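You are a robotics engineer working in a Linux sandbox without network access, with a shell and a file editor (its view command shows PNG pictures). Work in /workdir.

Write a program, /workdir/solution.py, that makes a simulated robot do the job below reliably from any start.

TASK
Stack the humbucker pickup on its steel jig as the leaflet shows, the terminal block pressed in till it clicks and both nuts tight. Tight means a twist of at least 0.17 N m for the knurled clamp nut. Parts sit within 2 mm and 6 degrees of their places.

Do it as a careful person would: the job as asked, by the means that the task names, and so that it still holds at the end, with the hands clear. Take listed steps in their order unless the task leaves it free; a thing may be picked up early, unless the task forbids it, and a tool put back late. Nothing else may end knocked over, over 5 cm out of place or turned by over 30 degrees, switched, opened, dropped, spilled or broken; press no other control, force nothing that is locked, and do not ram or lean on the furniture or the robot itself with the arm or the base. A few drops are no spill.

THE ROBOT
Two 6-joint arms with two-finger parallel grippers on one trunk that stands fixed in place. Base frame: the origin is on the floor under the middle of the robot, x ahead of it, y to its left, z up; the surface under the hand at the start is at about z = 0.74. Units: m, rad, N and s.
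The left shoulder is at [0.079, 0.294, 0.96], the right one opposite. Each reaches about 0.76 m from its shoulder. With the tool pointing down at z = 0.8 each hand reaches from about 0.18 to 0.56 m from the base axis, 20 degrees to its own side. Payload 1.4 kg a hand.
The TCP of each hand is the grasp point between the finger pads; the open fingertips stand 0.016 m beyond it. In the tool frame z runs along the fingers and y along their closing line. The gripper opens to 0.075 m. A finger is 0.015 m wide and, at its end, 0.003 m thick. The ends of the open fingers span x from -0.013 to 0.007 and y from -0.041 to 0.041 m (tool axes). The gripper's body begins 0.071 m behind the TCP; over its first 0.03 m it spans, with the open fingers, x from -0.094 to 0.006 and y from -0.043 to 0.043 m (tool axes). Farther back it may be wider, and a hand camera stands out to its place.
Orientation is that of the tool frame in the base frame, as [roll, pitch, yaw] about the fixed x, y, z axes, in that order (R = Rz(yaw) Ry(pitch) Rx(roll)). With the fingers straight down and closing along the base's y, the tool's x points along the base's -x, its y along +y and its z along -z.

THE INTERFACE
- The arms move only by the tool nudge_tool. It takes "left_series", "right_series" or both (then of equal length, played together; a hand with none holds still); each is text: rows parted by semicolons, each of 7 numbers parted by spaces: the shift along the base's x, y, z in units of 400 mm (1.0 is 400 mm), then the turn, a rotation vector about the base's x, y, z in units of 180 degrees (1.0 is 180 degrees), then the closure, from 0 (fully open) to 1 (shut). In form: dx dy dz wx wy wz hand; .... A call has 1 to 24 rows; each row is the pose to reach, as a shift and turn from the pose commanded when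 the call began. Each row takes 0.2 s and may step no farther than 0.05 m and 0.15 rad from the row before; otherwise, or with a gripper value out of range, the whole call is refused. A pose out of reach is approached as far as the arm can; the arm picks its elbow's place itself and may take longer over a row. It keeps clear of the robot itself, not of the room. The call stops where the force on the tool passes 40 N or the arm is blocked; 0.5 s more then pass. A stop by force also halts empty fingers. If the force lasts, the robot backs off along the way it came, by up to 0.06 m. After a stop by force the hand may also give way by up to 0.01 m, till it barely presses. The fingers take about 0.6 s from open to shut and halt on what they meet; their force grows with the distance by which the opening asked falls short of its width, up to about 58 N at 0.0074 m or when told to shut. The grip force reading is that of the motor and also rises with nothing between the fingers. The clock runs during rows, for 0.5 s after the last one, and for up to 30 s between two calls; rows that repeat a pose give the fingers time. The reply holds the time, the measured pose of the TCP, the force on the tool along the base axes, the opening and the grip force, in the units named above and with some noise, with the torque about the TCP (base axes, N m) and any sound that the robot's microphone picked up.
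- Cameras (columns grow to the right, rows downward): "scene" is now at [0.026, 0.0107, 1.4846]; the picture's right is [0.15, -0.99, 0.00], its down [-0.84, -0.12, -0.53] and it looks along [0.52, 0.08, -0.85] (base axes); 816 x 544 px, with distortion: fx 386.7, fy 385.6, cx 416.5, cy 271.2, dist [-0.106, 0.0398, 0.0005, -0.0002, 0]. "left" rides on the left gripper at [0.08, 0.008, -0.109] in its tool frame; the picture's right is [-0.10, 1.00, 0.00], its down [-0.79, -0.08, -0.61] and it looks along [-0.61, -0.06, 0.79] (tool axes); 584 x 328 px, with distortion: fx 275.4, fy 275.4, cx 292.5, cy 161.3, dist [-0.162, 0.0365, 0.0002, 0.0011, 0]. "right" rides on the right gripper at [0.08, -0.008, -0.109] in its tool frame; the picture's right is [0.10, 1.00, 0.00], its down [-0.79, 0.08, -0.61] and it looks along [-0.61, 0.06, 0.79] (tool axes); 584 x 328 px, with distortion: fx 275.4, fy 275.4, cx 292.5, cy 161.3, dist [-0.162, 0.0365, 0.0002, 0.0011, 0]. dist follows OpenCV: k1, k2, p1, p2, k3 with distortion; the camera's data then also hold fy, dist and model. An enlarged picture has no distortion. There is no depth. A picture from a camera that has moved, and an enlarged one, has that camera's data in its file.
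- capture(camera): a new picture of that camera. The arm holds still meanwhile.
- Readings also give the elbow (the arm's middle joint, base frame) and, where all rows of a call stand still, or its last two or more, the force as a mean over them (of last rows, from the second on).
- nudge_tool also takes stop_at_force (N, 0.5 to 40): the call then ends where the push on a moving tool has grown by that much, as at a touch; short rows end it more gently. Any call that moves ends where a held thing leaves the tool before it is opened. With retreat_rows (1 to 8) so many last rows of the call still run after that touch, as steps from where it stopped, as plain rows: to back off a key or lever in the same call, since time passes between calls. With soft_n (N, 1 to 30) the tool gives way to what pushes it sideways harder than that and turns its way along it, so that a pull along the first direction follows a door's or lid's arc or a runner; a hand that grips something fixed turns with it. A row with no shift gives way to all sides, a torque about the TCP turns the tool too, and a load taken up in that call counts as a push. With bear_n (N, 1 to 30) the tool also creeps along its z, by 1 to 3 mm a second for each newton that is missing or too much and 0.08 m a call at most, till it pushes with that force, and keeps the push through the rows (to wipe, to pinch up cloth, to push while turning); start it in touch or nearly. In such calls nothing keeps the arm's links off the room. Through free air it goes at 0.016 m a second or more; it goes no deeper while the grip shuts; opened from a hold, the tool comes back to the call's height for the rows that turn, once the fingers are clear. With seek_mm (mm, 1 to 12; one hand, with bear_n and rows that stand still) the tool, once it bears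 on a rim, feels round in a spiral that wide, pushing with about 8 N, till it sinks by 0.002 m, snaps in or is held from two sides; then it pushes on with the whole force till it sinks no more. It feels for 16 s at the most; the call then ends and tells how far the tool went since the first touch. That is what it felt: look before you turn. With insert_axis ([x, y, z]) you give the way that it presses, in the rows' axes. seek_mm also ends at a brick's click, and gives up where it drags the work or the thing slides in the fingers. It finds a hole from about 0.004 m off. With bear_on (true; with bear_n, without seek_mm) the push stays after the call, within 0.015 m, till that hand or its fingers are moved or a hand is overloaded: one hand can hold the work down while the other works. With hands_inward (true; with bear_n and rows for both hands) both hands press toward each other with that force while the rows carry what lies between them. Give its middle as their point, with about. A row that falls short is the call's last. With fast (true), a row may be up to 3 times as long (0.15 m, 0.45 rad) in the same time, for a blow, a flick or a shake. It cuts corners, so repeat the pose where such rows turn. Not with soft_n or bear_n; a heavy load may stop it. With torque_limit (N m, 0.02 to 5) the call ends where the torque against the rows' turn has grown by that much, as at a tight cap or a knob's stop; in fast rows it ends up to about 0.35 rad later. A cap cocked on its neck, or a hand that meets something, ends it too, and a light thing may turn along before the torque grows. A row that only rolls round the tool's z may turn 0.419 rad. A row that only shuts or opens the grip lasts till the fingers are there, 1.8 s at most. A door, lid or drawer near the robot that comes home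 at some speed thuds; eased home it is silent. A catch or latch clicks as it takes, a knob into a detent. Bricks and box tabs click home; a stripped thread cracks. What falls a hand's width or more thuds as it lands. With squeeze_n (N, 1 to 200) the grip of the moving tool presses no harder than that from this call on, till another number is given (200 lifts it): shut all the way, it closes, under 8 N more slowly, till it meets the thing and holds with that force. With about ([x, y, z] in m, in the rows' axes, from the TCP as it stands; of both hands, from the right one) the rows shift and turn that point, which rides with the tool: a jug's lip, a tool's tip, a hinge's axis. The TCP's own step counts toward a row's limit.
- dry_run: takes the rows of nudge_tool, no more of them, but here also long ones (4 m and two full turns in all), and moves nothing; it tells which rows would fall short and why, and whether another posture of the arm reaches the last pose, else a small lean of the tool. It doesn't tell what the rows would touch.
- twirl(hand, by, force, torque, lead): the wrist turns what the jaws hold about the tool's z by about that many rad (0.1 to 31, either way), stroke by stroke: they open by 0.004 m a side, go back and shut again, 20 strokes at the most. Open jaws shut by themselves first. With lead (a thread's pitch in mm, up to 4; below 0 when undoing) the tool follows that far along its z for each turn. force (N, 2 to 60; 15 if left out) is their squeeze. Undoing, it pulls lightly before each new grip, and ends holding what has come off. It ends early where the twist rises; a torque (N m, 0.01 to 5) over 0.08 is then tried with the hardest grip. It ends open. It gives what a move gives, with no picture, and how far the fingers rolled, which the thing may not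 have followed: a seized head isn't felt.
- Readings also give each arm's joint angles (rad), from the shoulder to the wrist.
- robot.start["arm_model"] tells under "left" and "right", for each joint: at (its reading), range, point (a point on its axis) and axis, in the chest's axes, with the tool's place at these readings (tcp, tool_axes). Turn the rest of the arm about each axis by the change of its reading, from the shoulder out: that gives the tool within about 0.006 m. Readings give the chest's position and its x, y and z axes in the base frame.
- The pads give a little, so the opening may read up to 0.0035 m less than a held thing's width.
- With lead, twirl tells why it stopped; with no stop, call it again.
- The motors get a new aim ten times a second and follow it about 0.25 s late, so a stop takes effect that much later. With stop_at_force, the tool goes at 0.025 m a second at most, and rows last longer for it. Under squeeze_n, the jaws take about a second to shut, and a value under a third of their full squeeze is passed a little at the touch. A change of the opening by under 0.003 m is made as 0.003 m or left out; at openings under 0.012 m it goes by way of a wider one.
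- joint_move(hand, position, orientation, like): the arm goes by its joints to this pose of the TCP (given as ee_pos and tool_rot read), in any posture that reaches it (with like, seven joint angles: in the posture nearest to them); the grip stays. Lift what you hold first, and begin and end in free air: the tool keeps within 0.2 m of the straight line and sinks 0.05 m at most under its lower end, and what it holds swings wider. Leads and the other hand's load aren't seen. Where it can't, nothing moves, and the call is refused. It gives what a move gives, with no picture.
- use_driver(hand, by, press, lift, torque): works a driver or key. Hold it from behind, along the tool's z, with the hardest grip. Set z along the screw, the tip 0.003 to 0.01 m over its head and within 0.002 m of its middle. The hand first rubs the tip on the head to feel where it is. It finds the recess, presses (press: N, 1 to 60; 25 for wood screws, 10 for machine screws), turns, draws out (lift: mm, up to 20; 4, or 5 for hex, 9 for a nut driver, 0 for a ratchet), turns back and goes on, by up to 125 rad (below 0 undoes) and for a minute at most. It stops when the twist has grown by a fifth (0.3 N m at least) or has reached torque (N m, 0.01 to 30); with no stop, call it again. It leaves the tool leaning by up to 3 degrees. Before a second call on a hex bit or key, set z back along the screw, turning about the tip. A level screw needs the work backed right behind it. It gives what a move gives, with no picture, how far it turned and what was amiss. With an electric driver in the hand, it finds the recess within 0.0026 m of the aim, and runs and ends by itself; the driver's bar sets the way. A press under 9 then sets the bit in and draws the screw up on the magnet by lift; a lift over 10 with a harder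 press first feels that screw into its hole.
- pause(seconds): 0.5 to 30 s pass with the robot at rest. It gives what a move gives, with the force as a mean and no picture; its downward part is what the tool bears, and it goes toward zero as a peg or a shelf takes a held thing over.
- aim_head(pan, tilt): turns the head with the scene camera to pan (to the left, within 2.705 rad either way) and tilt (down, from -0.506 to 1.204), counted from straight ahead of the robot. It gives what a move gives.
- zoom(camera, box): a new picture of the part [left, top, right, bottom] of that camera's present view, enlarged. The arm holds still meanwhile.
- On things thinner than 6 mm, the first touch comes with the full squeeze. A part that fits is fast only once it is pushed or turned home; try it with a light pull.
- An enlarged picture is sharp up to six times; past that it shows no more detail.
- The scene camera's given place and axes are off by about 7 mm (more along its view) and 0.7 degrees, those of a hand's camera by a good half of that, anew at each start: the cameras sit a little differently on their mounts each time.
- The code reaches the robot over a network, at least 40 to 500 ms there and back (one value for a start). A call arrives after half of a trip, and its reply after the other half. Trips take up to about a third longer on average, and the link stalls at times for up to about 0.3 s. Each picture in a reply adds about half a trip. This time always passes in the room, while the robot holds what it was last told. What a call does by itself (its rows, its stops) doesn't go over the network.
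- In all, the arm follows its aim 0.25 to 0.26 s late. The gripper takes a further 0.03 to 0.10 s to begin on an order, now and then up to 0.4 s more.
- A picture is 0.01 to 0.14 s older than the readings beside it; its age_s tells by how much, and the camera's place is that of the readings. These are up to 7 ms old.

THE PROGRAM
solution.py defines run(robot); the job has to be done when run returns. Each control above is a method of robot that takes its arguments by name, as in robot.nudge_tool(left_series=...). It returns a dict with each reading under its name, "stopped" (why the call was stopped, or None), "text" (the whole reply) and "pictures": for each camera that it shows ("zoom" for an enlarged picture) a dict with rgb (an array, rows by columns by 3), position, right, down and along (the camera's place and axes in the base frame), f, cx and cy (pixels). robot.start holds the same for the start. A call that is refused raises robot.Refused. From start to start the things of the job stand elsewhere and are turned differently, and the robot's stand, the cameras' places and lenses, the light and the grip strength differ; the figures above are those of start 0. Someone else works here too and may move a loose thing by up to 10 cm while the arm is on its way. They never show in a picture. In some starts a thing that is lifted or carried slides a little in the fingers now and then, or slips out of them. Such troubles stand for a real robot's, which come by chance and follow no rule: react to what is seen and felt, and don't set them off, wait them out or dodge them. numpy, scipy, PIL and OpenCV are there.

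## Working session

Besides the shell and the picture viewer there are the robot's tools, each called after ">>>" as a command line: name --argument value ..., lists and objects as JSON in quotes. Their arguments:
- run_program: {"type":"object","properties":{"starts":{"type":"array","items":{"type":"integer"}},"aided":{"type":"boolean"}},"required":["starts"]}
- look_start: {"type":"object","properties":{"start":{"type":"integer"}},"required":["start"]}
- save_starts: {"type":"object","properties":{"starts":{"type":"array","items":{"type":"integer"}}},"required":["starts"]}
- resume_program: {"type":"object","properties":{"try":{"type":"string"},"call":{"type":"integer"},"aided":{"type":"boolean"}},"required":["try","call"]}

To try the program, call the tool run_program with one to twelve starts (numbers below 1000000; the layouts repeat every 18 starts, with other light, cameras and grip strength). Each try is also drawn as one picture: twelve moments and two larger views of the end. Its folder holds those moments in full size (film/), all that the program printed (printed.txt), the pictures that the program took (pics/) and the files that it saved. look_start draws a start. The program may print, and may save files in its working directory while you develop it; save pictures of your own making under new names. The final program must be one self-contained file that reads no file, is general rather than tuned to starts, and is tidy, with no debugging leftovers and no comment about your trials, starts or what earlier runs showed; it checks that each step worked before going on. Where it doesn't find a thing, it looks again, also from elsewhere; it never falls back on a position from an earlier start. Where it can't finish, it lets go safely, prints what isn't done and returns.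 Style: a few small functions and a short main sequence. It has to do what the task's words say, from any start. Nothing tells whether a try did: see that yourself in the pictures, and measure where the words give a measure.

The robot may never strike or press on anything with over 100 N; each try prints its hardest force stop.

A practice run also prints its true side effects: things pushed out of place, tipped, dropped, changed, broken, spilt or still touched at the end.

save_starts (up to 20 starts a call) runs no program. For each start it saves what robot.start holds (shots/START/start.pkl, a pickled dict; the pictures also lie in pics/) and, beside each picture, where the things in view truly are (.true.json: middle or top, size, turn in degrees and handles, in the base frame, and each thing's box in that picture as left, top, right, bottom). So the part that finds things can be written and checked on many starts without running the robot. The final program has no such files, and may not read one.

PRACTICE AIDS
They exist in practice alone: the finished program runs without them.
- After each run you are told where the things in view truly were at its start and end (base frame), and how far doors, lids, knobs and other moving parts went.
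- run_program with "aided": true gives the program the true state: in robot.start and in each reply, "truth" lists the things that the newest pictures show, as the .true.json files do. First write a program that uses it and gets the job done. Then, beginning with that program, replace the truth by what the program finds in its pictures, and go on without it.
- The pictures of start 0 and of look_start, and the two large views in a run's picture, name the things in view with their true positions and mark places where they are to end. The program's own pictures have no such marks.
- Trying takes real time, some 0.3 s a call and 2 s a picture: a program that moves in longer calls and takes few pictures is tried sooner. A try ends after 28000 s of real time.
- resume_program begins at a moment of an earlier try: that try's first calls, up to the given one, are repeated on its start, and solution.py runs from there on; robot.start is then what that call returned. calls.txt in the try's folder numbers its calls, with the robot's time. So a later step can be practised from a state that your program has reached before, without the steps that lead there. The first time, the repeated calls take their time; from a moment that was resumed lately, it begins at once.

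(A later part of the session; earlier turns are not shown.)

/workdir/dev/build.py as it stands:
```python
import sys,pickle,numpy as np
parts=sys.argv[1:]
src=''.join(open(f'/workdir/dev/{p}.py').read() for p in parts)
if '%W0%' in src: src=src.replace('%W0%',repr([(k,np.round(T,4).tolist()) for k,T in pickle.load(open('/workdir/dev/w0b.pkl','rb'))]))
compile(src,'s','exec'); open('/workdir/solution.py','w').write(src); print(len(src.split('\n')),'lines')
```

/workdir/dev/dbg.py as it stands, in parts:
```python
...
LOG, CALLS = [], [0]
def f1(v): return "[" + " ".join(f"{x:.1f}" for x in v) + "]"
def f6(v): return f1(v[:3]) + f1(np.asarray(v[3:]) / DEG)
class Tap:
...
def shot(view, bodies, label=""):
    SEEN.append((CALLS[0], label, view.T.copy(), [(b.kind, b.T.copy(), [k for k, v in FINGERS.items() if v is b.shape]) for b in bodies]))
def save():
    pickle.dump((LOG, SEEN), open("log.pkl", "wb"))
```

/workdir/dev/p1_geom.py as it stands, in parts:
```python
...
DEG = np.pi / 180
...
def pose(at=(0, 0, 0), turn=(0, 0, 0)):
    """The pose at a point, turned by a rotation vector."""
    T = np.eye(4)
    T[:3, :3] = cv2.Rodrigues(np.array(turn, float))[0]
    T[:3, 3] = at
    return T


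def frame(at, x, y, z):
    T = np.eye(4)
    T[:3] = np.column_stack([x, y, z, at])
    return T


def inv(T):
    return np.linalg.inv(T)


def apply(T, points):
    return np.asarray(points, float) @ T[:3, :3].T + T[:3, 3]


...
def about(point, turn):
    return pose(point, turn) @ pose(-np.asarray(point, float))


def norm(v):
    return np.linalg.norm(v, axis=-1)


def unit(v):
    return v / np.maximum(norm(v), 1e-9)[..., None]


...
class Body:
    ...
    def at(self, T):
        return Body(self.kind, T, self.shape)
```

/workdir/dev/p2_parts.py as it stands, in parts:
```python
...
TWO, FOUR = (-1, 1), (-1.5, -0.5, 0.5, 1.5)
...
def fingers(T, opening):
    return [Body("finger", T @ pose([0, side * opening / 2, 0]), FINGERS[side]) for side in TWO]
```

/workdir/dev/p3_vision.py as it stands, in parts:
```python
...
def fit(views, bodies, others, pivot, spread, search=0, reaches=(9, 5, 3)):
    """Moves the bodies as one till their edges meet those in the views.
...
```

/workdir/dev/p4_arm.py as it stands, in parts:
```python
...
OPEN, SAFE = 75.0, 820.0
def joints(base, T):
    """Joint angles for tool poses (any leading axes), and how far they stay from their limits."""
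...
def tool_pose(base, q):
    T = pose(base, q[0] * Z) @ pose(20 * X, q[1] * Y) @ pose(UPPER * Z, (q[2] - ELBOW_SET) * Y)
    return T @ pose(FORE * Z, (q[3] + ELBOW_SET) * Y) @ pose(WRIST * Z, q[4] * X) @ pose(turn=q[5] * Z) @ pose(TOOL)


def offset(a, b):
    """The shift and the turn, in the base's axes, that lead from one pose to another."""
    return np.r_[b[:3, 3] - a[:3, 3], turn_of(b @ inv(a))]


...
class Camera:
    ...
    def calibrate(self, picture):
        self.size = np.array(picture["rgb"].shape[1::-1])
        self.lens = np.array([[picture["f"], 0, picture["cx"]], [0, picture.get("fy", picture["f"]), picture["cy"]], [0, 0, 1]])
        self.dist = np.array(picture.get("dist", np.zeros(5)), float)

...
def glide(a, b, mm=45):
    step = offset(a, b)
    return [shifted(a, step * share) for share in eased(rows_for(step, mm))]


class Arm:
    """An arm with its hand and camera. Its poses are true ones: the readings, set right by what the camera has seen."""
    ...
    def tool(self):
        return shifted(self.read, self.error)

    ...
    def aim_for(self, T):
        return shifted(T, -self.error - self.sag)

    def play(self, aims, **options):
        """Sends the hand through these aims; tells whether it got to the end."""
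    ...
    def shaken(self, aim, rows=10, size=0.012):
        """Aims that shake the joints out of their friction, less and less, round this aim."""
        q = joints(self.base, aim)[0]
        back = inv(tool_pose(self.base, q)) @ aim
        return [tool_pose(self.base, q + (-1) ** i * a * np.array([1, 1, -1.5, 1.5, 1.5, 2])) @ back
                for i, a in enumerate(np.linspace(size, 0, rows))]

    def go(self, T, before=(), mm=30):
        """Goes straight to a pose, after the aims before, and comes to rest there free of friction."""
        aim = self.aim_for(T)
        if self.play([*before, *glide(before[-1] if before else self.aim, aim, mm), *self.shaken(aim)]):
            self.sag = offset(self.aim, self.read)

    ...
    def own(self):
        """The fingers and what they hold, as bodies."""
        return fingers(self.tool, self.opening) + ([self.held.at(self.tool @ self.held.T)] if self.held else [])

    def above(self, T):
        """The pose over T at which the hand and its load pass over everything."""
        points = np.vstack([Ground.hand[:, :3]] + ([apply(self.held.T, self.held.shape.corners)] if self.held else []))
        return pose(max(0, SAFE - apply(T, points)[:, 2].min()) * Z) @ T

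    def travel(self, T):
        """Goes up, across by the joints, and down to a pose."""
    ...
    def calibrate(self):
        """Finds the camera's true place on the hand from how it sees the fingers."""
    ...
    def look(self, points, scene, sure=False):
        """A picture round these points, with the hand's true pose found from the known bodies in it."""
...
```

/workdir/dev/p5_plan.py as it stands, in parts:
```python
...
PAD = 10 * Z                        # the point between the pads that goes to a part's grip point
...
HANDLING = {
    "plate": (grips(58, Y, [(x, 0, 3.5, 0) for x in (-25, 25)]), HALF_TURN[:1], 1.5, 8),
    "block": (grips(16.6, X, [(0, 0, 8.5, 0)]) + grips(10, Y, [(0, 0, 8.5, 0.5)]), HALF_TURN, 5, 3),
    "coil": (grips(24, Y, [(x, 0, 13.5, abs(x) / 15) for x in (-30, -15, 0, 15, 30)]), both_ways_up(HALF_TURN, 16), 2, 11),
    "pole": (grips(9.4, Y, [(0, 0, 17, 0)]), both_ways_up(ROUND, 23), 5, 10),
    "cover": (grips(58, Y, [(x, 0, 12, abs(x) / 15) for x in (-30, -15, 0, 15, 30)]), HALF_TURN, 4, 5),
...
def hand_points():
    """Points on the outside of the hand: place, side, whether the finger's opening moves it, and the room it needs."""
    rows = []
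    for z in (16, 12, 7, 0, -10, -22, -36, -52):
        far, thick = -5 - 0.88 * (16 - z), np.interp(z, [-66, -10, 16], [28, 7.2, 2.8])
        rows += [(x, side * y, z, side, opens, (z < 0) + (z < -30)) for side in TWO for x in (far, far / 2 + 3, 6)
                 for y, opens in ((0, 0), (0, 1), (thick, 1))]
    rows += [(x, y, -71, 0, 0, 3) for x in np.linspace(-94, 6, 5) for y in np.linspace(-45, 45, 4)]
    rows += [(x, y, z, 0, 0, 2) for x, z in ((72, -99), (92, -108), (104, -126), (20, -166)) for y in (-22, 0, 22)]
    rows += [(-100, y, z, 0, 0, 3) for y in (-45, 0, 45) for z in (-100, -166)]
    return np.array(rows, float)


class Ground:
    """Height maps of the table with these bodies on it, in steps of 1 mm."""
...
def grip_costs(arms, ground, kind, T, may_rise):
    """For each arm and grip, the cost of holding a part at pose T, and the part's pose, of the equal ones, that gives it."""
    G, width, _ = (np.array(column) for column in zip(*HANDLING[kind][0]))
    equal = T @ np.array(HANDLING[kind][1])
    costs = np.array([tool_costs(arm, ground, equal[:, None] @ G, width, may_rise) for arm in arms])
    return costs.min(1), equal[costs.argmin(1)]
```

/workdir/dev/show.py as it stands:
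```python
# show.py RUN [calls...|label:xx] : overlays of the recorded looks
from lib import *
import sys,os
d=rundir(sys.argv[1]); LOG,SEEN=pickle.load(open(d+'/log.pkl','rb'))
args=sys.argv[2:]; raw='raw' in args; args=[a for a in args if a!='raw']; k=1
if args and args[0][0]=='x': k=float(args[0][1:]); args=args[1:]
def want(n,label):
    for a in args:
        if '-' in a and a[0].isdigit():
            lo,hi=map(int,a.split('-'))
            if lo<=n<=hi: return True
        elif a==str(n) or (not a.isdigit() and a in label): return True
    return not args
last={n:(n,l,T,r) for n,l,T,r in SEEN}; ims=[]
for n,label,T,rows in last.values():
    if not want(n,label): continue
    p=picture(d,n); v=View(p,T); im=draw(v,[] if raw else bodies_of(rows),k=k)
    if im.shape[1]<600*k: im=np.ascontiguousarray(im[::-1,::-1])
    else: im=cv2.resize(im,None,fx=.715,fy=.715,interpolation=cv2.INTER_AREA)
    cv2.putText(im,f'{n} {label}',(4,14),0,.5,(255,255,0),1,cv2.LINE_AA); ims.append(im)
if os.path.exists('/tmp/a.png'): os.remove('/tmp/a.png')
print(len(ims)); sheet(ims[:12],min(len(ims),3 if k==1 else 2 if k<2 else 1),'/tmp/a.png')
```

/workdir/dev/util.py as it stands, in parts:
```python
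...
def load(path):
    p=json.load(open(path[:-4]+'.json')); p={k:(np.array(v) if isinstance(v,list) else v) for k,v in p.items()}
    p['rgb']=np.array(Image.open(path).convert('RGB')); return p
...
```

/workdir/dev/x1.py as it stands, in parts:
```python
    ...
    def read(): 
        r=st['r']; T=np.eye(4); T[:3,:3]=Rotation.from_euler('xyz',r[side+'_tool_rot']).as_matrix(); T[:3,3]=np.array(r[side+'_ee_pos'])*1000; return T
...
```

>>> run_program --starts '[18,36]'

```text
start 18: the program ran to its end; ended at 107 s after 54 calls; force stops 0; side effects: none; picture: runs/012_start18/film.png
truly, at the start (base frame, m): potting jig middle [0.475, 0.05, 0.776], turned -90.0 degrees; pickup base plate middle [0.426, 0.27, 0.768], turned -90.0 degrees; pickup coil middle [0.604, 0.295, 0.759], turned -3.0 degrees; pole piece middle [0.495, 0.189, 0.762], turned 76.0 degrees; pole piece middle [0.405, 0.042, 0.762], turned -178.0 degrees; pole piece middle [0.497, -0.184, 0.762], turned -171.0 degrees; pickup coil middle [0.525, 0.29, 0.759], turned -93.0 degrees; pole piece middle [0.405, -0.011, 0.762], turned 153.0 degrees; pole piece middle [0.407, -0.068, 0.762], turned -48.0 degrees; pole piece middle [0.383, -0.16, 0.745], turned 91.0 degrees; pole piece middle [0.501, -0.075, 0.762], turned 122.0 degrees; pickup cover middle [0.555, -0.16, 0.761], turned -93.0 degrees; clamp sleeve middle [0.64, 0.158, 0.761], turned -34.0 degrees; clamp sleeve middle [0.59, 0.086, 0.761], turned -22.0 degrees; knurled clamp nut middle [0.552, 0.207, 0.757], turned 102.0 degrees; knurled clamp nut middle [0.61, 0.207, 0.757], turned 45.0 degrees
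truly, at the end (base frame, m): potting jig middle [0.475, 0.05, 0.776], turned -90.0 degrees; pickup base plate middle [0.426, 0.27, 0.768], turned -90.0 degrees; pickup coil middle [0.595, 0.296, 0.759], turned -3.0 degrees; pole piece middle [0.495, 0.189, 0.762], turned 76.0 degrees; pole piece middle [0.405, 0.042, 0.762], turned -178.0 degrees; pole piece middle [0.497, -0.184, 0.762], turned -171.0 degrees; pickup coil middle [0.525, 0.29, 0.759], turned -93.0 degrees; pole piece middle [0.405, -0.011, 0.762], turned 153.0 degrees; pole piece middle [0.407, -0.068, 0.762], turned -48.0 degrees; pole piece middle [0.383, -0.16, 0.745], turned 91.0 degrees; pole piece middle [0.501, -0.075, 0.762], turned 122.0 degrees; pickup cover middle [0.555, -0.16, 0.761], turned -93.0 degrees; clamp sleeve middle [0.64, 0.158, 0.761], turned -34.0 degrees; clamp sleeve middle [0.59, 0.086, 0.761], turned -22.0 degrees; knurled clamp nut middle [0.552, 0.207, 0.757], turned 102.0 degrees; green work board middle [0.52, 0.05, 0.75], turned -90.0 degrees
 0.2] 0.76 sag [0.1 0.5 0.3][-0.1 0.0 0.1]
off [0.9 -0.6 0.1][0.5 0.3 0.0] err [-2.1 -0.4 2.0][0.5 -0.8 0.5] 0.73 sag [0.8 -0.0 0.4][-0.0 -0.1 -0.1] [0.2 -0.2 0.7]
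off [-1.9 1.0 -0.9][0.3 0.2 0.2] err [-2.1 0.1 2.1][0.6 -0.8 0.5] 0.73 sag [-1.1 0.5 -0.6][0.2 0.1 0.0] [-0.2 0.8 -0.1]
off [0.6 -0.3 0.4][-0.1 0.1 -0.1] err [-2.1 -0.3 2.3][0.7 -0.8 0.5] 0.72 sag [-0.6 0.6 -0.4][0.1 0.1 0.0] [-0.3 0.5 -0.2]
6 [1.9 -1.0 -1.9] [-0.4 -0.6 -0.2]
12 [2.8 -1.1 -8.5] [0.1 0.0 0.0]
15 [1.6 -0.7 -11.7] [-1.3 0.9 -0.4]
18 [2.3 -1.2 -12.7] [-0.1 0.3 2.4]
  seen [2.3 -0.8 -12.9][-0.2 -0.4 -0.1] lowest 752.4
21 [2.2 -1.3 -12.8] [-0.2 0.2 3.5]
24 [2.3 -1.3 -12.8] [0.2 0.9 4.3]
27 [2.2 -1.3 -13.1] [-1.1 1.0 6.6]
30 [2.4 -1.1 -13.3] [-2.7 1.0 7.7]
  seen [2.4 -0.8 -13.0][-0.2 -0.4 -0.1] lowest 752.3
24 [2.4 -1.1 -13.0] [-1.4 0.4 4.7]
18 [2.4 -1.0 -12.5] [-0.9 0.0 2.1]
  seen [2.3 -0.8 -12.9][-0.2 -0.4 -0.1] lowest 752.4
12 [0.3 -0.7 -12.5] [-0.6 0.4 -0.6]
0 [-1.0 -0.3 -3.3] [0.0 -0.4 -0.7]
descent 0 ['[1.8 -0.5 -6.7]', '[2.0 0.6 -5.7]', '[2.2 -0.8 -6.0]']
descent 0.004 ['[0.9 -1.4 -7.7]', '[1.8 -0.6 -6.4]', '[0.8 -0.8 -8.3]']
descent 0.008 ['[0.5 0.1 -9.5]', '[0.8 -0.1 -8.0]', '[1.5 0.0 -7.8]']
  ! 49 stopped in row 8 (left hand): the force on the tool changed by as much as was asked; the commanded pose now lies on the row's line, as far along as the tool got ["left joints allow a turn about the tool's z of: [2.269, -1.92]", "stopped in row 8 (left hand): the force on the tool changed by as much as was asked; the commanded pose now lies on the row's line, as far along as the tool got"]
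{'stop_at_force': 4} [0.4 -0.2 -12.2] [-1.4 0.3 -0.5]
  ! 51 stopped in row 10 (left hand): the force on the tool changed by as much as was asked; the commanded pose now lies on the row's line, as far along as the tool got ["left joints allow a turn about the tool's z of: [2.269, -1.92]", "stopped in row 10 (left hand): the force on the tool changed by as much as was asked; the commanded pose now lies on the row's line, as far along as the tool got"]
{'stop_at_force': 10} [-0.9 1.0 -12.0] [0.3 0.9 -0.1]
bear [0.5 -0.9 -13.2] [-2.6 1.8 6.0] 103.8
int angles: [0.7, 0.152, 0.0, 1.555, 1.433, 1.566, 0.7]
right_elbow: [0.1061, -0.2608, 1.221]
left joints allow a turn about the tool's z of: [2.269, -1.92]
chest position: [-0.0002, 0.0002, 0.9601]
chest axes: [[1.0, 0.0, 0.0001], [0.0, 1.0, 0.0], [-0.0001, 0.0, 1.0]]
head pan, tilt: [0.103, 1.012]
back [1.6 -0.1 -12.0] [1.7 -0.5 -16.0][-0.1 -0.5 -0.1]

start 36: the program ran to its end; ended at 103 s after 54 calls; force stops 0; side effects: none; picture: runs/012_start36/film.png
truly, at the start (base frame, m): potting jig middle [0.475, 0.05, 0.776], turned -90.0 degrees; pickup base plate middle [0.425, 0.27, 0.768], turned -90.0 degrees; pickup coil middle [0.604, 0.295, 0.759], turned -3.0 degrees; pole piece middle [0.495, 0.189, 0.762], turned 76.0 degrees; pole piece middle [0.405, 0.042, 0.762], turned -178.0 degrees; pole piece middle [0.497, -0.184, 0.762], turned -170.0 degrees; pole piece middle [0.514, -0.275, 0.751], turned 46.0 degrees; pickup coil middle [0.525, 0.29, 0.759], turned -93.0 degrees; pole piece middle [0.405, -0.011, 0.762], turned 153.0 degrees; pole piece middle [0.407, -0.068, 0.762], turned -48.0 degrees; pole piece middle [0.383, -0.16, 0.745], turned 91.0 degrees; pole piece middle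 [0.501, -0.075, 0.762], turned 122.0 degrees; pickup cover middle [0.555, -0.16, 0.761], turned -93.0 degrees; clamp sleeve middle [0.64, 0.158, 0.761], turned -34.0 degrees; clamp sleeve middle [0.59, 0.086, 0.761], turned -22.0 degrees; knurled clamp nut middle [0.552, 0.207, 0.757], turned 102.0 degrees
truly, at the end (base frame, m): potting jig middle [0.475, 0.05, 0.776], turned -90.0 degrees; pickup base plate middle [0.426, 0.27, 0.768], turned -90.0 degrees; pickup coil middle [0.604, 0.295, 0.759], turned -3.0 degrees; pole piece middle [0.495, 0.189, 0.762], turned 76.0 degrees; pole piece middle [0.405, 0.042, 0.762], turned -178.0 degrees; pole piece middle [0.497, -0.184, 0.762], turned -171.0 degrees; pole piece middle [0.514, -0.275, 0.751], turned 46.0 degrees; pickup coil middle [0.525, 0.29, 0.759], turned -93.0 degrees; pole piece middle [0.405, -0.011, 0.762], turned 153.0 degrees; pole piece middle [0.407, -0.068, 0.762], turned -48.0 degrees; pole piece middle [0.383, -0.16, 0.745], turned 91.0 degrees; pole piece middle [0.501, -0.075, 0.762], turned 122.0 degrees; pickup cover middle [0.555, -0.16, 0.761], turned -93.0 degrees; clamp sleeve middle [0.64, 0.158, 0.761], turned -34.0 degrees; clamp sleeve middle [0.59, 0.086, 0.761], turned -22.0 degrees; knurled clamp nut middle [0.552, 0.207, 0.757], turned 102.0 degrees
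mount [1.3 -1.7 -2.3][-0.0 0.2 -0.1]
err [-2.5 -1.0 2.8][0.2 -1.6 0.8] 0.71 sag [-0.3 -0.3 -1.3][0.0 0.1 -0.1]
off [0.7 0.5 0.3][0.5 0.3 0.1] err [-2.1 -0.3 2.2][0.7 -1.3 0.8] 0.72 sag [-0.0 -0.5 -0.4][0.1 0.1 -0.1] [-0.7 -0.3 -0.1]
off [-1.3 0.3 -1.0][-0.0 0.3 0.1] err [-2.4 -0.3 2.4][0.7 -1.3 0.8] 0.71 sag [-1.0 -0.2 -1.6][0.0 0.3 0.0] [-0.8 0.1 0.7]
off [-0.3 -0.6 -0.3][0.0 -0.0 -0.2] err [-2.4 -0.5 2.2][0.7 -1.2 0.9] 0.7 sag [-1.4 -0.6 -1.7][0.1 0.2 -0.2] [-0.5 0.0 -0.5]
6 [2.5 -1.5 -1.1] [-0.7 -0.7 0.9]
12 [1.9 -1.2 -8.6] [-0.4 0.1 0.8]
15 [2.7 -1.3 -10.1] [0.3 0.4 0.8]
18 [2.5 -1.3 -12.7] [1.4 0.3 2.8]
  seen [2.6 -1.4 -12.8][-0.2 -0.7 -0.2] lowest 752.5
21 [2.5 -1.2 -12.8] [0.4 -0.6 4.0]
24 [2.3 -1.8 -13.0] [-0.6 0.1 5.9]
27 [2.4 -1.5 -13.0] [-0.3 -0.1 5.8]
30 [2.5 -1.2 -13.2] [-1.5 1.3 6.2]
  seen [2.6 -1.3 -13.0][-0.1 -0.7 -0.1] lowest 752.3
24 [2.5 -1.1 -12.9] [-0.7 0.5 4.5]
18 [2.5 -1.2 -12.6] [1.4 -0.1 2.6]
  seen [2.5 -1.4 -12.7][-0.2 -0.6 -0.1] lowest 752.6
12 [0.8 -1.0 -12.3] [1.3 -0.8 -0.7]
0 [-1.9 0.3 -3.6] [0.9 -0.9 0.0]
descent 0 ['[2.0 -0.7 -4.7]', '[2.6 -0.6 -4.7]', '[1.3 -0.2 -7.2]']
descent 0.004 ['[0.7 -0.5 -7.0]', '[-0.9 -0.5 -9.1]', '[1.4 -0.4 -6.4]']
descent 0.008 ['[-0.1 1.0 -8.9]', '[0.9 0.5 -8.8]', '[1.5 -0.4 -9.2]']
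  ! 49 stopped in row 4 (left hand): the force on the tool changed by as much as was asked; the commanded pose now lies on the row's line, as far along as the tool got ["left joints allow a turn about the tool's z of: [2.269, -1.92]", "stopped in row 4 (left hand): the force on the tool changed by as much as was asked; the commanded pose now lies on the row's line, as far along as the tool got"]
{'stop_at_force': 4} [0.5 -0.6 -3.8] [-0.7 0.4 0.4]
{'stop_at_force': 10} [2.1 -0.9 -13.2] [-3.4 0.5 5.9]
bear [1.1 -0.7 -13.1] [-2.6 0.4 5.2] 100.1
 angles: [-0.524, 0.079, 0.0, 1.798, 1.258, 1.585, -0.522]
right_elbow: [0.095, -0.32, 1.2231]
left joints allow a turn about the tool's z of: [2.269, -1.92]
chest position: [-0.0, -0.0001, 0.9601]
chest axes: [[1.0, 0.0, 0.0001], [0.0, 1.0, 0.0], [-0.0001, 0.0, 1.0]]
head pan, tilt: [-0.161, 0.991]
back [0.6 -0.6 -11.6] [-0.7 -0.7 -12.5][0.0 0.1 -0.2]
```

```bash
cd /workdir/dev
cat > x3.py <<'E'

def tool_at(p,az,t): return pose(p,az*DEG*Z)@pose(turn=(180-t)*DEG*Y)
def run(robot):
    robot=Tap(robot); R=[]
    try:
        for side,T in (('left',tool_at([470,80,850],-30,15)),('right',tool_at([560,-200,850],10,30))):
            a=Arm(robot,side); a.travel(T); q0=joints(a.base,a.aim)[0]; back=inv(tool_pose(a.base,q0))@a.aim
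            pat=np.array([1,1,-1,1,1,1])
            def do(tag,seq):
                a.play([tool_pose(a.base,q0+d*pat)@back for d in seq]); R.append((side,tag,seq[-1],(joints(a.base,a.read)[0]-q0)*pat))
            do('big',[.02,.04]); 
            for d in np.r_[np.arange(.036,-.021,-.004),np.arange(-.018,.021,.002)]: do('step',[d])
            for n in (1,3,8):
                for s in (1,-1): do('far',[s*.04]*2); do(f'ramp{n}',list(np.linspace(s*.04,0,n+1)[1:]))
            for name,hi,lo,n,rep in (('d1',.03,.005,12,1),('d2',.02,.004,12,1),('d3',.02,.004,8,2),('d4',.03,.0,20,1)):
                for s in (1,-1,1,-1):
                    do('far',[s*.03]*2); do(name,[(-1)**i*x for i,x in enumerate(np.linspace(hi,lo,n)) for _ in range(rep)]+[0])
            a.travel(tool_at([200,450*(1 if side=='left' else -1),950],0,0))
    finally: pickle.dump(R,open('R.pkl','wb'))
E
python build.py p1_geom p2_parts p3_vision p4_arm p5_plan dbg x3
```

```text
634 lines
```

>>> run_program --starts '[1,2,3,4]'

```text
start 1: the program ran to its end; ended at 288 s after 167 calls; force stops 0; side effects: none; picture: runs/013_start1/film.png
truly, at the start (base frame, m): potting jig middle [0.475, 0.05, 0.776], turned -90.0 degrees; pickup base plate middle [0.426, 0.27, 0.768], turned -90.0 degrees; pickup coil middle [0.631, 0.297, 0.759], turned 84.0 degrees; pole piece middle [0.39, -0.2, 0.751], turned 17.0 degrees; pole piece middle [0.398, 0.069, 0.762], turned -31.0 degrees; pole piece middle [0.509, -0.277, 0.751], turned -56.0 degrees; pole piece middle [0.497, -0.121, 0.762], turned 13.0 degrees; pickup coil middle [0.553, 0.27, 0.759], turned 68.0 degrees; pole piece middle [0.491, -0.062, 0.762], turned 120.0 degrees; pole piece middle [0.412, -0.066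, 0.762], turned -54.0 degrees; pole piece middle [0.383, -0.241, 0.745], turned 91.0 degrees; pole piece middle [0.502, -0.151, 0.762], turned 5.0 degrees; pickup cover middle [0.555, -0.16, 0.761], turned -93.0 degrees; clamp sleeve middle [0.553, -0.056, 0.761], turned -129.0 degrees; clamp sleeve middle [0.604, 0.091, 0.761], turned 1.0 degrees; knurled clamp nut middle [0.624, 0.003, 0.757], turned 52.0 degrees
truly, at the end (base frame, m): potting jig middle [0.475, 0.05, 0.776], turned -90.0 degrees; pickup base plate middle [0.426, 0.27, 0.768], turned -90.0 degrees; pickup coil middle [0.631, 0.297, 0.759], turned 84.0 degrees; pole piece middle [0.39, -0.2, 0.751], turned 17.0 degrees; pole piece middle [0.398, 0.069, 0.762], turned -31.0 degrees; pole piece middle [0.509, -0.277, 0.751], turned -56.0 degrees; pole piece middle [0.497, -0.121, 0.762], turned 13.0 degrees; pickup coil middle [0.553, 0.27, 0.759], turned 68.0 degrees; pole piece middle [0.491, -0.062, 0.762], turned 120.0 degrees; pole piece middle [0.412, -0.066, 0.762], turned -54.0 degrees; pole piece middle [0.383, -0.241, 0.745], turned 91.0 degrees; pole piece middle [0.502, -0.151, 0.762], turned 5.0 degrees; pickup cover middle [0.555, -0.16, 0.761], turned -93.0 degrees; clamp sleeve middle [0.553, -0.056, 0.761], turned -129.0 degrees; clamp sleeve middle [0.604, 0.091, 0.761], turned 1.0 degrees; knurled clamp nut middle [0.624, 0.003, 0.757], turned 52.0 degrees

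start 2: the program ran to its end; ended at 283 s after 167 calls; force stops 0; side effects: none; picture: runs/013_start2/film.png
truly, at the start (base frame, m): potting jig middle [0.435, 0.023, 0.775], turned 179.0 degrees; pickup base plate middle [0.426, 0.27, 0.768], turned -90.0 degrees; pickup coil middle [0.618, 0.302, 0.759], turned 112.0 degrees; pole piece middle [0.424, 0.145, 0.762], turned 72.0 degrees; pole piece middle [0.465, 0.108, 0.762], turned -110.0 degrees; pole piece middle [0.473, -0.252, 0.762], turned 134.0 degrees; pole piece middle [0.51, -0.258, 0.762], turned 114.0 degrees; pickup coil middle [0.513, 0.327, 0.759], turned -57.0 degrees; pole piece middle [0.387, -0.12, 0.751], turned 81.0 degrees; pole piece middle [0.628, -0.187, 0.762], turned -100.0 degrees; pole piece middle [0.494, -0.11, 0.762], turned 64.0 degrees; pole piece middle [0.405, -0.276, 0.751], turned 77.0 degrees; pickup cover middle [0.555, -0.16, 0.761], turned -93.0 degrees; clamp sleeve middle [0.607, 0.048, 0.761], turned -125.0 degrees; clamp sleeve middle [0.633, -0.149, 0.761], turned 128.0 degrees; knurled clamp nut middle [0.632, 0.125, 0.757], turned 102.0 degrees
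truly, at the end (base frame, m): potting jig middle [0.435, 0.023, 0.775], turned 179.0 degrees; pickup base plate middle [0.426, 0.27, 0.768], turned -90.0 degrees; pickup coil middle [0.618, 0.302, 0.759], turned 112.0 degrees; pole piece middle [0.424, 0.145, 0.762], turned 72.0 degrees; pole piece middle [0.465, 0.108, 0.762], turned -110.0 degrees; pole piece middle [0.473, -0.252, 0.762], turned 134.0 degrees; pole piece middle [0.51, -0.258, 0.762], turned 114.0 degrees; pickup coil middle [0.513, 0.327, 0.759], turned -57.0 degrees; pole piece middle [0.387, -0.12, 0.751], turned 81.0 degrees; pole piece middle [0.628, -0.187, 0.762], turned -100.0 degrees; pole piece middle [0.494, -0.11, 0.762], turned 64.0 degrees; pole piece middle [0.405, -0.276, 0.751], turned 77.0 degrees; pickup cover middle [0.555, -0.16, 0.761], turned -93.0 degrees; clamp sleeve middle [0.607, 0.048, 0.761], turned -125.0 degrees; clamp sleeve middle [0.633, -0.149, 0.761], turned 128.0 degrees; knurled clamp nut middle [0.632, 0.125, 0.757], turned 102.0 degrees

start 3: the program ran to its end; ended at 324 s after 167 calls; force stops 0; side effects: none; picture: runs/013_start3/film.png
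truly, at the start (base frame, m): potting jig middle [0.475, 0.05, 0.776], turned -90.0 degrees; pickup base plate middle [0.426, 0.27, 0.768], turned -90.0 degrees; pickup coil middle [0.622, 0.304, 0.759], turned -74.0 degrees; pole piece middle [0.381, -0.097, 0.745], turned 90.0 degrees; pole piece middle [0.382, -0.134, 0.745], turned 90.0 degrees; pole piece middle [0.382, -0.21, 0.745], turned -91.0 degrees; pole piece middle [0.502, -0.172, 0.762], turned -13.0 degrees; pickup coil middle [0.529, 0.271, 0.759], turned 91.0 degrees; pole piece middle [0.388, -0.034, 0.751], turned -46.0 degrees; pole piece middle [0.467, -0.145, 0.763], turned 39.0 degrees; pole piece middle [0.569, -0.263, 0.762], turned -109.0 degrees; pole piece middle [0.463, -0.077, 0.762], turned -72.0 degrees; pickup cover middle [0.555, -0.16, 0.761], turned -93.0 degrees; clamp sleeve middle [0.626, -0.01, 0.761], turned -32.0 degrees; clamp sleeve middle [0.635, 0.158, 0.761], turned -119.0 degrees; knurled clamp nut middle [0.555, 0.01, 0.757], turned 34.0 degrees
truly, at the end (base frame, m): potting jig middle [0.475, 0.05, 0.776], turned -90.0 degrees; pickup base plate middle [0.426, 0.27, 0.768], turned -90.0 degrees; pickup coil middle [0.622, 0.304, 0.759], turned -74.0 degrees; pole piece middle [0.381, -0.097, 0.745], turned 90.0 degrees; pole piece middle [0.382, -0.134, 0.745], turned 90.0 degrees; pole piece middle [0.382, -0.21, 0.745], turned -91.0 degrees; pole piece middle [0.502, -0.172, 0.762], turned -13.0 degrees; pickup coil middle [0.529, 0.271, 0.759], turned 91.0 degrees; pole piece middle [0.388, -0.034, 0.751], turned -46.0 degrees; pole piece middle [0.467, -0.145, 0.763], turned 39.0 degrees; pole piece middle [0.569, -0.263, 0.762], turned -109.0 degrees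; pole piece middle [0.463, -0.077, 0.762], turned -72.0 degrees; pickup cover middle [0.555, -0.16, 0.761], turned -93.0 degrees; clamp sleeve middle [0.626, -0.01, 0.761], turned -32.0 degrees; clamp sleeve middle [0.635, 0.158, 0.761], turned -119.0 degrees; knurled clamp nut middle [0.555, 0.01, 0.757], turned 34.0 degrees

start 4: the program ran to its end; ended at 274 s after 168 calls; force stops 0; side effects: none; picture: runs/013_start4/film.png
truly, at the start (base frame, m): potting jig middle [0.515, 0.068, 0.776], turned 90.0 degrees; pickup base plate middle [0.476, 0.27, 0.768], turned -90.0 degrees; pickup coil middle [0.652, 0.339, 0.759], turned 171.0 degrees; pole piece middle [0.538, 0.178, 0.762], turned 90.0 degrees; pole piece middle [0.447, 0.059, 0.762], turned 12.0 degrees; pole piece middle [0.679, -0.207, 0.762], turned 35.0 degrees; pole piece middle [0.44, -0.237, 0.751], turned 86.0 degrees; pickup coil middle [0.575, 0.29, 0.759], turned -93.0 degrees; pole piece middle [0.436, -0.086, 0.751], turned 137.0 degrees; pole piece middle [0.433, -0.217, 0.745], turned -86.0 degrees; pole piece middle [0.54, -0.166, 0.762], turned 38.0 degrees; pole piece middle [0.519, -0.267, 0.762], turned 95.0 degrees; pickup cover middle [0.605, -0.16, 0.761], turned -93.0 degrees; clamp sleeve middle [0.68, 0.06, 0.761], turned -171.0 degrees; clamp sleeve middle [0.666, -0.028, 0.761], turned 9.0 degrees; knurled clamp nut middle [0.684, 0.014, 0.757], turned 176.0 degrees
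truly, at the end (base frame, m): potting jig middle [0.515, 0.068, 0.776], turned 90.0 degrees; pickup base plate middle [0.476, 0.27, 0.768], turned -90.0 degrees; pickup coil middle [0.652, 0.339, 0.759], turned 171.0 degrees; pole piece middle [0.538, 0.178, 0.762], turned 90.0 degrees; pole piece middle [0.447, 0.059, 0.762], turned 12.0 degrees; pole piece middle [0.679, -0.207, 0.762], turned 35.0 degrees; pole piece middle [0.44, -0.237, 0.751], turned 86.0 degrees; pickup coil middle [0.575, 0.29, 0.759], turned -93.0 degrees; pole piece middle [0.436, -0.086, 0.751], turned 137.0 degrees; pole piece middle [0.433, -0.217, 0.745], turned -86.0 degrees; pole piece middle [0.54, -0.166, 0.762], turned 38.0 degrees; pole piece middle [0.519, -0.267, 0.762], turned 95.0 degrees; pickup cover middle [0.605, -0.16, 0.761], turned -93.0 degrees; clamp sleeve middle [0.68, 0.06, 0.761], turned -171.0 degrees; clamp sleeve middle [0.666, -0.028, 0.761], turned 9.0 degrees; knurled clamp nut middle [0.684, 0.014, 0.757], turned 176.0 degrees
```

```bash
cd /workdir/dev; rm -f /tmp/a.png; python - <<'E'
from lib import *
im=np.full((4*330,6*280,3),255,np.uint8)
for si,s in enumerate((1,2,3,4)):
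    R=pickle.load(open(f'../runs/013_start{s}/R.pkl','rb'))
    for side,col in (('left',(200,0,0)),('right',(0,0,200))):
        r=[x for x in R if x[0]==side]
        st=[x for x in r if x[1] in('big','step')]
        for j in range(6):
            pts=np.array([(j*280+100+x[2]*4000,si*330+200-x[3][j]*4000) for x in st]).astype(np.int32)
            cv2.polylines(im,[pts],False,col,1,cv2.LINE_AA); [cv2.circle(im,tuple(map(int,p)),2,col,-1) for p in pts]
            cv2.line(im,(j*280+20,si*330+280),(j*280+260,si*330+40),(180,180,180))
        if s<3:
          print(s,side)
          for tag in('ramp1','ramp3','ramp8'):
            a=np.array([x[3] for x in r if x[1]==tag])*1e3; print(' ',tag,'half',(a[0]-a[1])/2,'mid',(a[0]+a[1])/2)
          for tag in('d1','d2','d3','d4'):
            a=np.array([x[3] for x in r if x[1]==tag])*1e3; print(' ',tag,'mean',a.mean(0),'sd',a.std(0))
Image.fromarray(im).save('/tmp/a.png')
E
```

```text
1 left
  ramp1 half [ 2.4 11.2  5.6  4.1  3.8  3.8] mid [ 1.2 -2.7 -4.6  2.5  1.3 -0.3]
  ramp3 half [ 2.4 10.4  3.   5.7  5.8  6.3] mid [  2.8  -6.5 -15.7  -9.3   1.4   1.7]
  ramp8 half [3.3 5.3 1.1 2.  4.9 7.5] mid [  2.   -4.6 -14.4  -9.    1.8  -2.4]
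  d1 mean [  1.8  -2.2 -12.3  -8.8  -0.2   0.3] sd [1.  3.8 6.5 2.1 1.4 0.5]
  d2 mean [ 0.9 -3.  -5.4 -1.2 -1.7  0.7] sd [1.1 3.2 1.3 1.5 1.1 1.6]
  d3 mean [ 1.6 -3.2 -4.7 -1.9  0.6  0.3] sd [1.  2.5 2.6 1.  1.1 1.8]
  d4 mean [ 0.9 -3.4 -8.8 -3.9 -1.  -0.6] sd [0.7 3.3 4.6 4.3 1.8 2.2]
1 right
  ramp1 half [ 3.6 12.   7.9  5.   2.6  3.2] mid [ 1.1  1.5 -3.  -2.8  2.1 -0.8]
  ramp3 half [ 1.9 10.7  6.6  3.4  0.3  0.9] mid [-0.1  3.  -0.7 -2.6  2.   0.7]
  ramp8 half [ 2.6 11.2  6.   3.3  4.4  4.5] mid [ 1.7 -1.8 -7.  -5.   3.1 -0.7]
  d1 mean [ 0.8 -2.2 -1.2  0.4  0.4 -1.5] sd [1.7 4.1 6.1 3.2 2.4 1.8]
  d2 mean [-0.3  1.6  1.7  1.4  1.1  1.2] sd [1.4 1.7 3.6 1.6 1.4 0.3]
  d3 mean [ 0.3  1.6 -2.8 -2.8 -2.2 -1.5] sd [3.5 3.4 4.6 2.4 2.6 1.5]
  d4 mean [ 1.2 -0.5 -0.1  0.2  2.  -0.1] sd [0.8 0.5 4.2 4.1 2.2 1.4]
2 left
  ramp1 half [ 2.6 12.7 10.1  8.   2.3  2.6] mid [ 2.2 -6.9 -8.4  1.9  4.5  4. ]
  ramp3 half [3.  9.6 5.3 6.3 5.  3. ] mid [ 0.3 -0.2 -4.7  2.8  0.8  0.3]
  ramp8 half [ 5.1 12.8  8.5  8.5  7.5  7. ] mid [ 2.8 -2.4 -3.6  0.1  1.6  4.6]
  d1 mean [ 1.9 -1.5 -3.1  1.8  2.1  1.4] sd [0.6 2.5 2.1 0.9 1.5 1.5]
  d2 mean [ 1.  -1.7 -5.7 -1.9  0.8  1.2] sd [0.9 2.4 3.2 0.5 2.7 2.3]
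  d3 mean [ 1.4 -5.7 -7.8 -0.8  0.4  0.6] sd [0.7 2.  3.9 5.1 2.5 2.1]
  d4 mean [ 1.1 -1.4 -4.   0.5  1.3  3. ] sd [0.4 1.4 4.1 3.9 1.2 1.2]
2 right
  ramp1 half [ 2.9 10.2  3.7  3.1  4.8  3.5] mid [  2.7  -3.8 -10.5  -5.6   2.8  -1.2]
  ramp3 half [ 2.  13.1 10.8 11.9  4.7  3.7] mid [ 0.7 -3.7 -9.8 -6.4  2.9  0.5]
  ramp8 half [2.4 9.1 6.8 3.8 5.2 3. ] mid [-0.7 -0.8 -1.6 -0.2 -2.9 -4.9]
  d1 mean [-1.   0.9  3.4  3.6  2.4 -1.1] sd [2.3 2.1 3.5 2.2 1.6 2. ]
  d2 mean [1.1 1.5 1.5 0.7 3.1 0.9] sd [1.6 3.7 5.6 4.1 1.7 1.1]
  d3 mean [-0.6  2.9  1.7 -0.8 -1.9 -2.8] sd [1.  2.4 4.8 2.5 1.3 1.6]
  d4 mean [ 0.2  3.1  4.9  3.9  1.  -1.4] sd [0.6 1.8 4.7 4.9 1.7 1.8]
```

View /tmp/a.png

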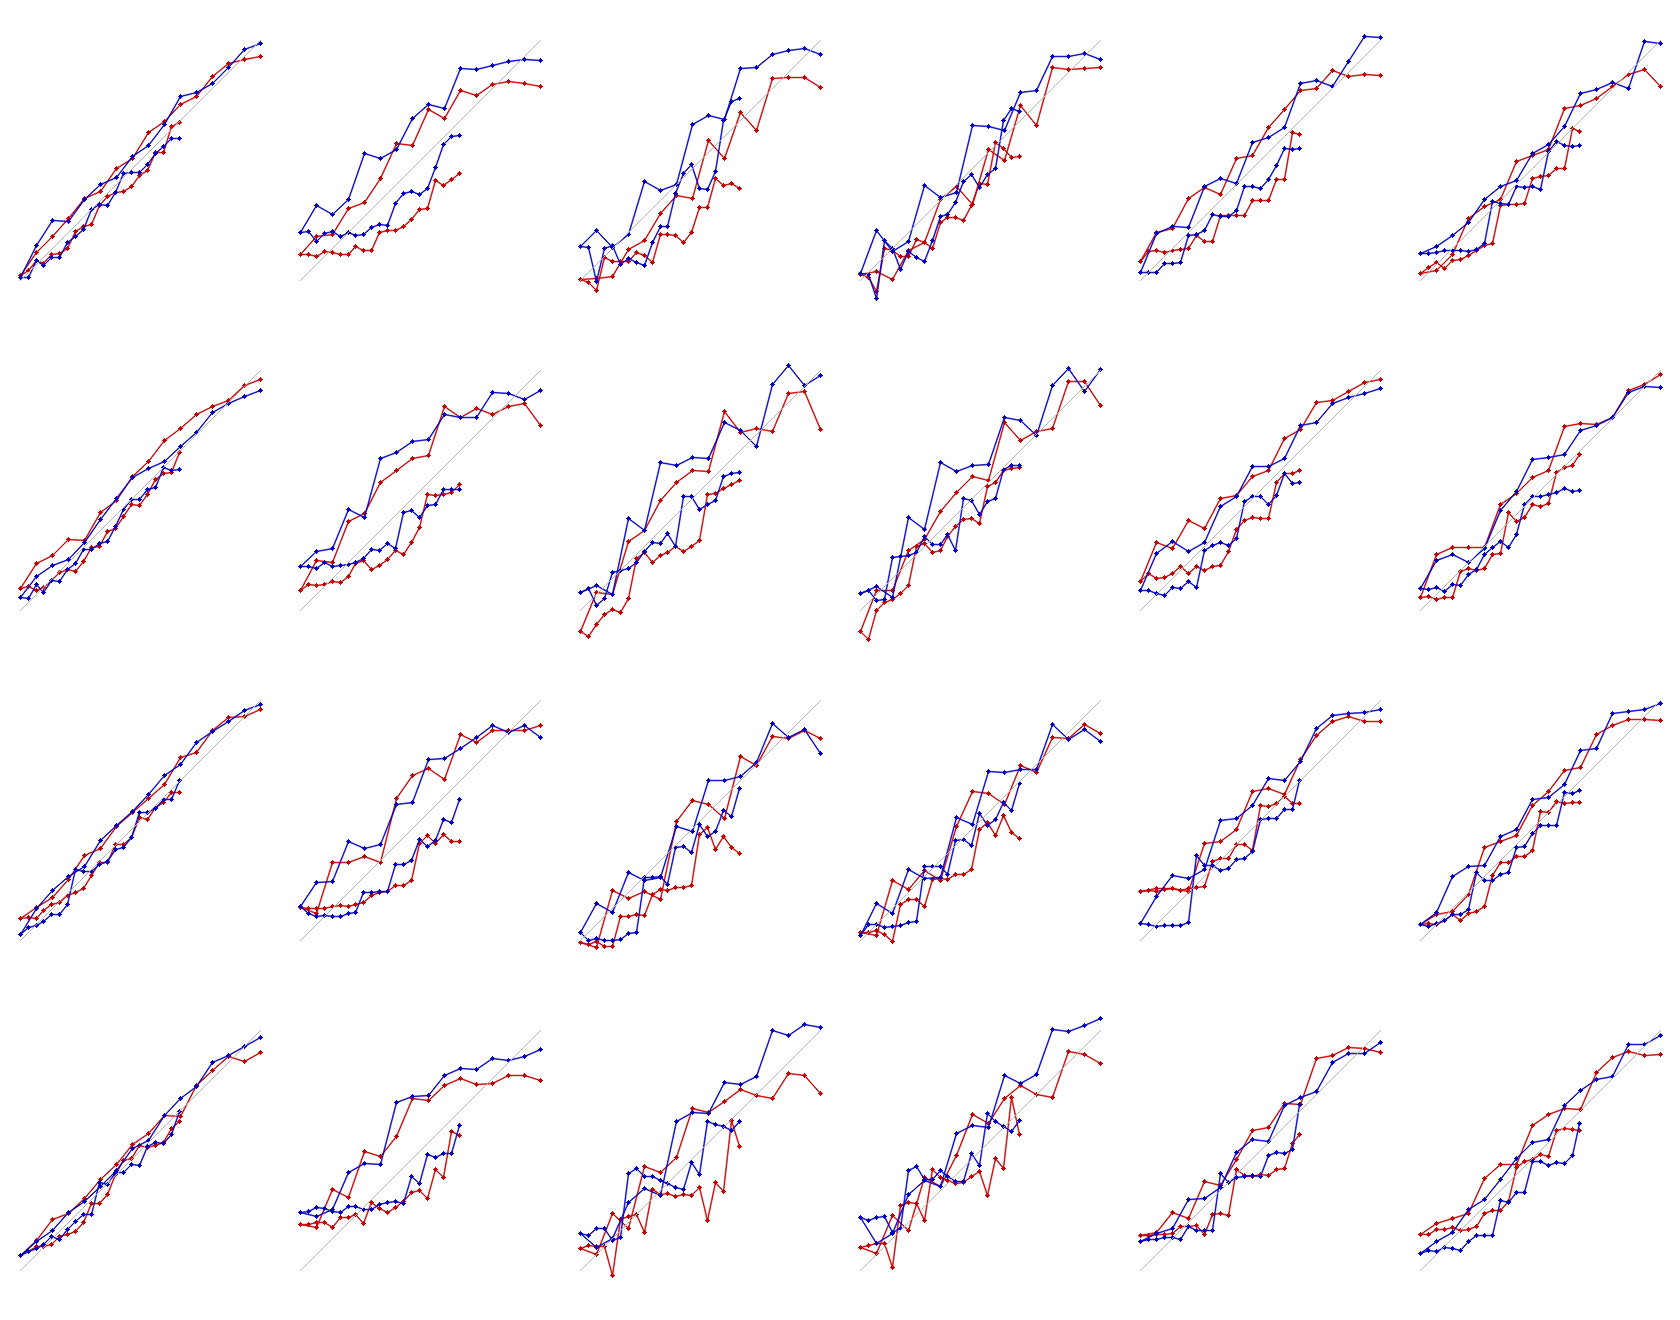

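```bash
cd /workdir/dev
python - <<'E'
s=open('p4_arm.py').read()
s=s.replace("np.array([1, 1, -1.5, 1.5, 1.5, 2])","np.array([0.5, 1.7, -1.3, 1.1, -0.9, 1])").replace("np.linspace(size, 0, rows))]","np.r_[np.linspace(size, size / 4, rows - 1), 0])]")
s=s.replace("self.sag = offset(self.aim, self.read)","self.sag += 0.5 * (offset(self.aim, self.read) - self.sag)")
open('p4_arm.py','w').write(s)
s=open('p5_plan.py').read()
s=s.replace("for z in (16, 12,","for z in (17, 12,")
open('p5_plan.py','w').write(s)
E
cat > p7_hand.py <<'E'


# ---------------------------------------------------------------- handling

def around(point, reach):
    return point + reach * np.array([[i, j, 0] for i in TWO for j in TWO])


def without(world, *bodies):
    return [body for body in world if body not in bodies]


def refit(view, body, others, shift=2.0, turn=0.05, search=3):
    """Slides a body over its support till it meets the picture; returns how well it does."""
    motion, share = fit([view], [body], others, pose(body.middle), [shift, shift, 0.05, 0.001, 0.001, turn], search)
    body.T = motion @ body.T
    return share


def pick(arm, world, part, T, grip):
    """Takes the part, whose pose is T up to its symmetry."""
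    G, width, _ = grip
    others, G_on_part = without(world, part), inv(part.T) @ T @ G
    ground = Ground(others)
    rise = ground.rise(T @ G, width, 3).clip(0)
    gap = max(gap for gap in (3, 5, 7) if gap == 3 or ground.rise(T @ G, width, gap) <= rise + 0.5)
    arm.asked = min(OPEN, width + 2 * gap)
    top = apply(part.T, part.shape.corners)[:, 2].max()
    hover = pose(max(top + 18 - (T @ G @ pose(PAD))[2, 3], ground.rise(T @ G, width, gap, 1) + 8) * Z) @ T @ G
    arm.travel(hover)
    for attempt in range(4):
        view = arm.look(around(part.middle, part.shape.radius + 45), others, attempt > 0)
        share = refit(view, part, others + arm.own())
        shot(view, world + arm.own(), "pick")
        goal = pose(rise * Z) @ part.T @ G_on_part
        miss = offset(goal, arm.tool)
        print(" pick", CALLS[0], round(view.share, 2), round(share, 2), "err", f6(arm.error), "miss", f6(miss))
        if attempt and norm(miss[:2]) < 2 and abs(miss[2]) < 1.5:
            break
        arm.go(goal, glide(arm.aim, arm.aim_for(pose((arm.tool[2, 3] - goal[2, 3]) * Z) @ goal)) if attempt == 0 else (), 8)
    held = inv(arm.tool) @ part.T @ G_on_part @ inv(G)
    centre = apply(held @ G, PAD)
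    held = about(centre, np.cross((held @ G)[:3, 1], Y)) @ held
    arm.held = part.at(pose(-centre[1] * Y) @ held)
    arm.grip(0)
    print(" closed", round(arm.opening, 1), arm.reply[arm.side + "_grasp_force"], "moved", f6(offset(goal, arm.tool)))


def check_hold(arm, view, others):
    """Measures how the part sits between the fingers."""
    held = arm.own()[-1]
    across = arm.tool[:3, 1]
    level = unit(np.cross(across, Z))
    pivot = frame(apply(arm.tool, PAD), level, across, np.cross(level, across))
    motion, share = fit([view], [held], arm.own()[:2] + others, pivot, [0.7, 0.3, 0.7, 0.005, 0.03, 0.005], 2)
    arm.held.T = inv(arm.tool) @ motion @ held.T
    return share, offset(pivot, motion @ pivot)
E
cat > x4.py <<'E'

def world0(): return [Body(k,np.array(T)) for k,T in %W0%]
def tool_at(p,az,t): return pose(p,az*DEG*Z)@pose(turn=(180-t)*DEG*Y)
def plan(arms,W,part,goal):
    g=Ground(without(W,part)); H=HANDLING[part.kind]
    c1,P1=grip_costs(arms,g,part.kind,part.T,H[2]); c2,P2=grip_costs(arms,g,part.kind,goal,H[3])
    c=c1+c2+np.array([x[2] for x in H[0]]); a,i=np.unravel_index(c.argmin(),c.shape); return arms[a],H[0][i],P1[a,i],P2[a,i]
def run(robot):
    robot=Tap(robot); W=world0()
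    try:
        a=Arm(robot,'left'); a.calibrate()
        a.travel(tool_at([470,170,850],-10,10)); v=a.look(around(np.array([470,170,751]),130),W)
        jig=[b for b in W if b.kind=='jig'][0]; part=[b for b in W if b.kind=='sleeve'][1]
        _,grip,T1,T2=plan([a],W,part,jig.T@pose([-66,0,50]))
        pick(a,W,part,T1,grip); W=without(W,part); top=T2
        a.travel(pose(7*Z)@top@inv(a.held.T))
        def align(first=False):
            for k in range(3):
                v=a.look(around(top[:3,3]-20*Z,75),W,not first or k>0); sh,d=check_hold(a,v,W); shot(v,W+a.own(),'align')
                goal=pose(7*Z)@top@inv(a.held.T); miss=(a.tool@a.held.T)[:3,3]-top[:3,3]
                if first: print(' align',CALLS[0],round(v.share,2),round(sh,2),f6(d),'err',f6(a.error),'miss',f1(miss))
                if norm(miss[:2])<1.5: break
                a.go(goal)
            return miss
        align(True)
        depth=lambda:(a.tool@a.held.T)[:3,3]-top[:3,3]
        for name,r,step in (('straight',0,0),('r3',3,2.2),('r5',5,2.2),('r4slow',4,1.1),('seek',0,0)):
            out=[]
            for k in range(6 if name!='seek' else 3):
                m=align(); T=top@inv(a.held.T); aim=a.aim_for(T); t0=a.reply['t']
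                if name=='seek':
                    a.go(pose([2.5*np.cos(k*2),2.5*np.sin(k*2),2])@T); a.play([a.aim]*3,bear_n=8,seek_mm=5,insert_axis=[0,0,-1]); print([l for l in a.reply['text'].split('\n') if not l.startswith(('left','right','chest','head'))])
                else:
                    zs=np.linspace(4,-14,16); a.play([pose([r*np.cos(i*step),r*np.sin(i*step),z])@aim for i,z in enumerate(zs)]+[pose(-14*Z)@aim])
                d=depth(); out.append(f1(m)+f1(d))
                a.go(pose(7*Z)@T)
                if name=='seek': a.go(pose(7*Z)@T); a.go(pose(7*Z)@T); a.go(pose(7*Z)@T)
            print(name,*out)
    finally: save()
E
python build.py p1_geom p2_parts p3_vision p4_arm p5_plan p7_hand dbg x4
```

```text
711 lines
```

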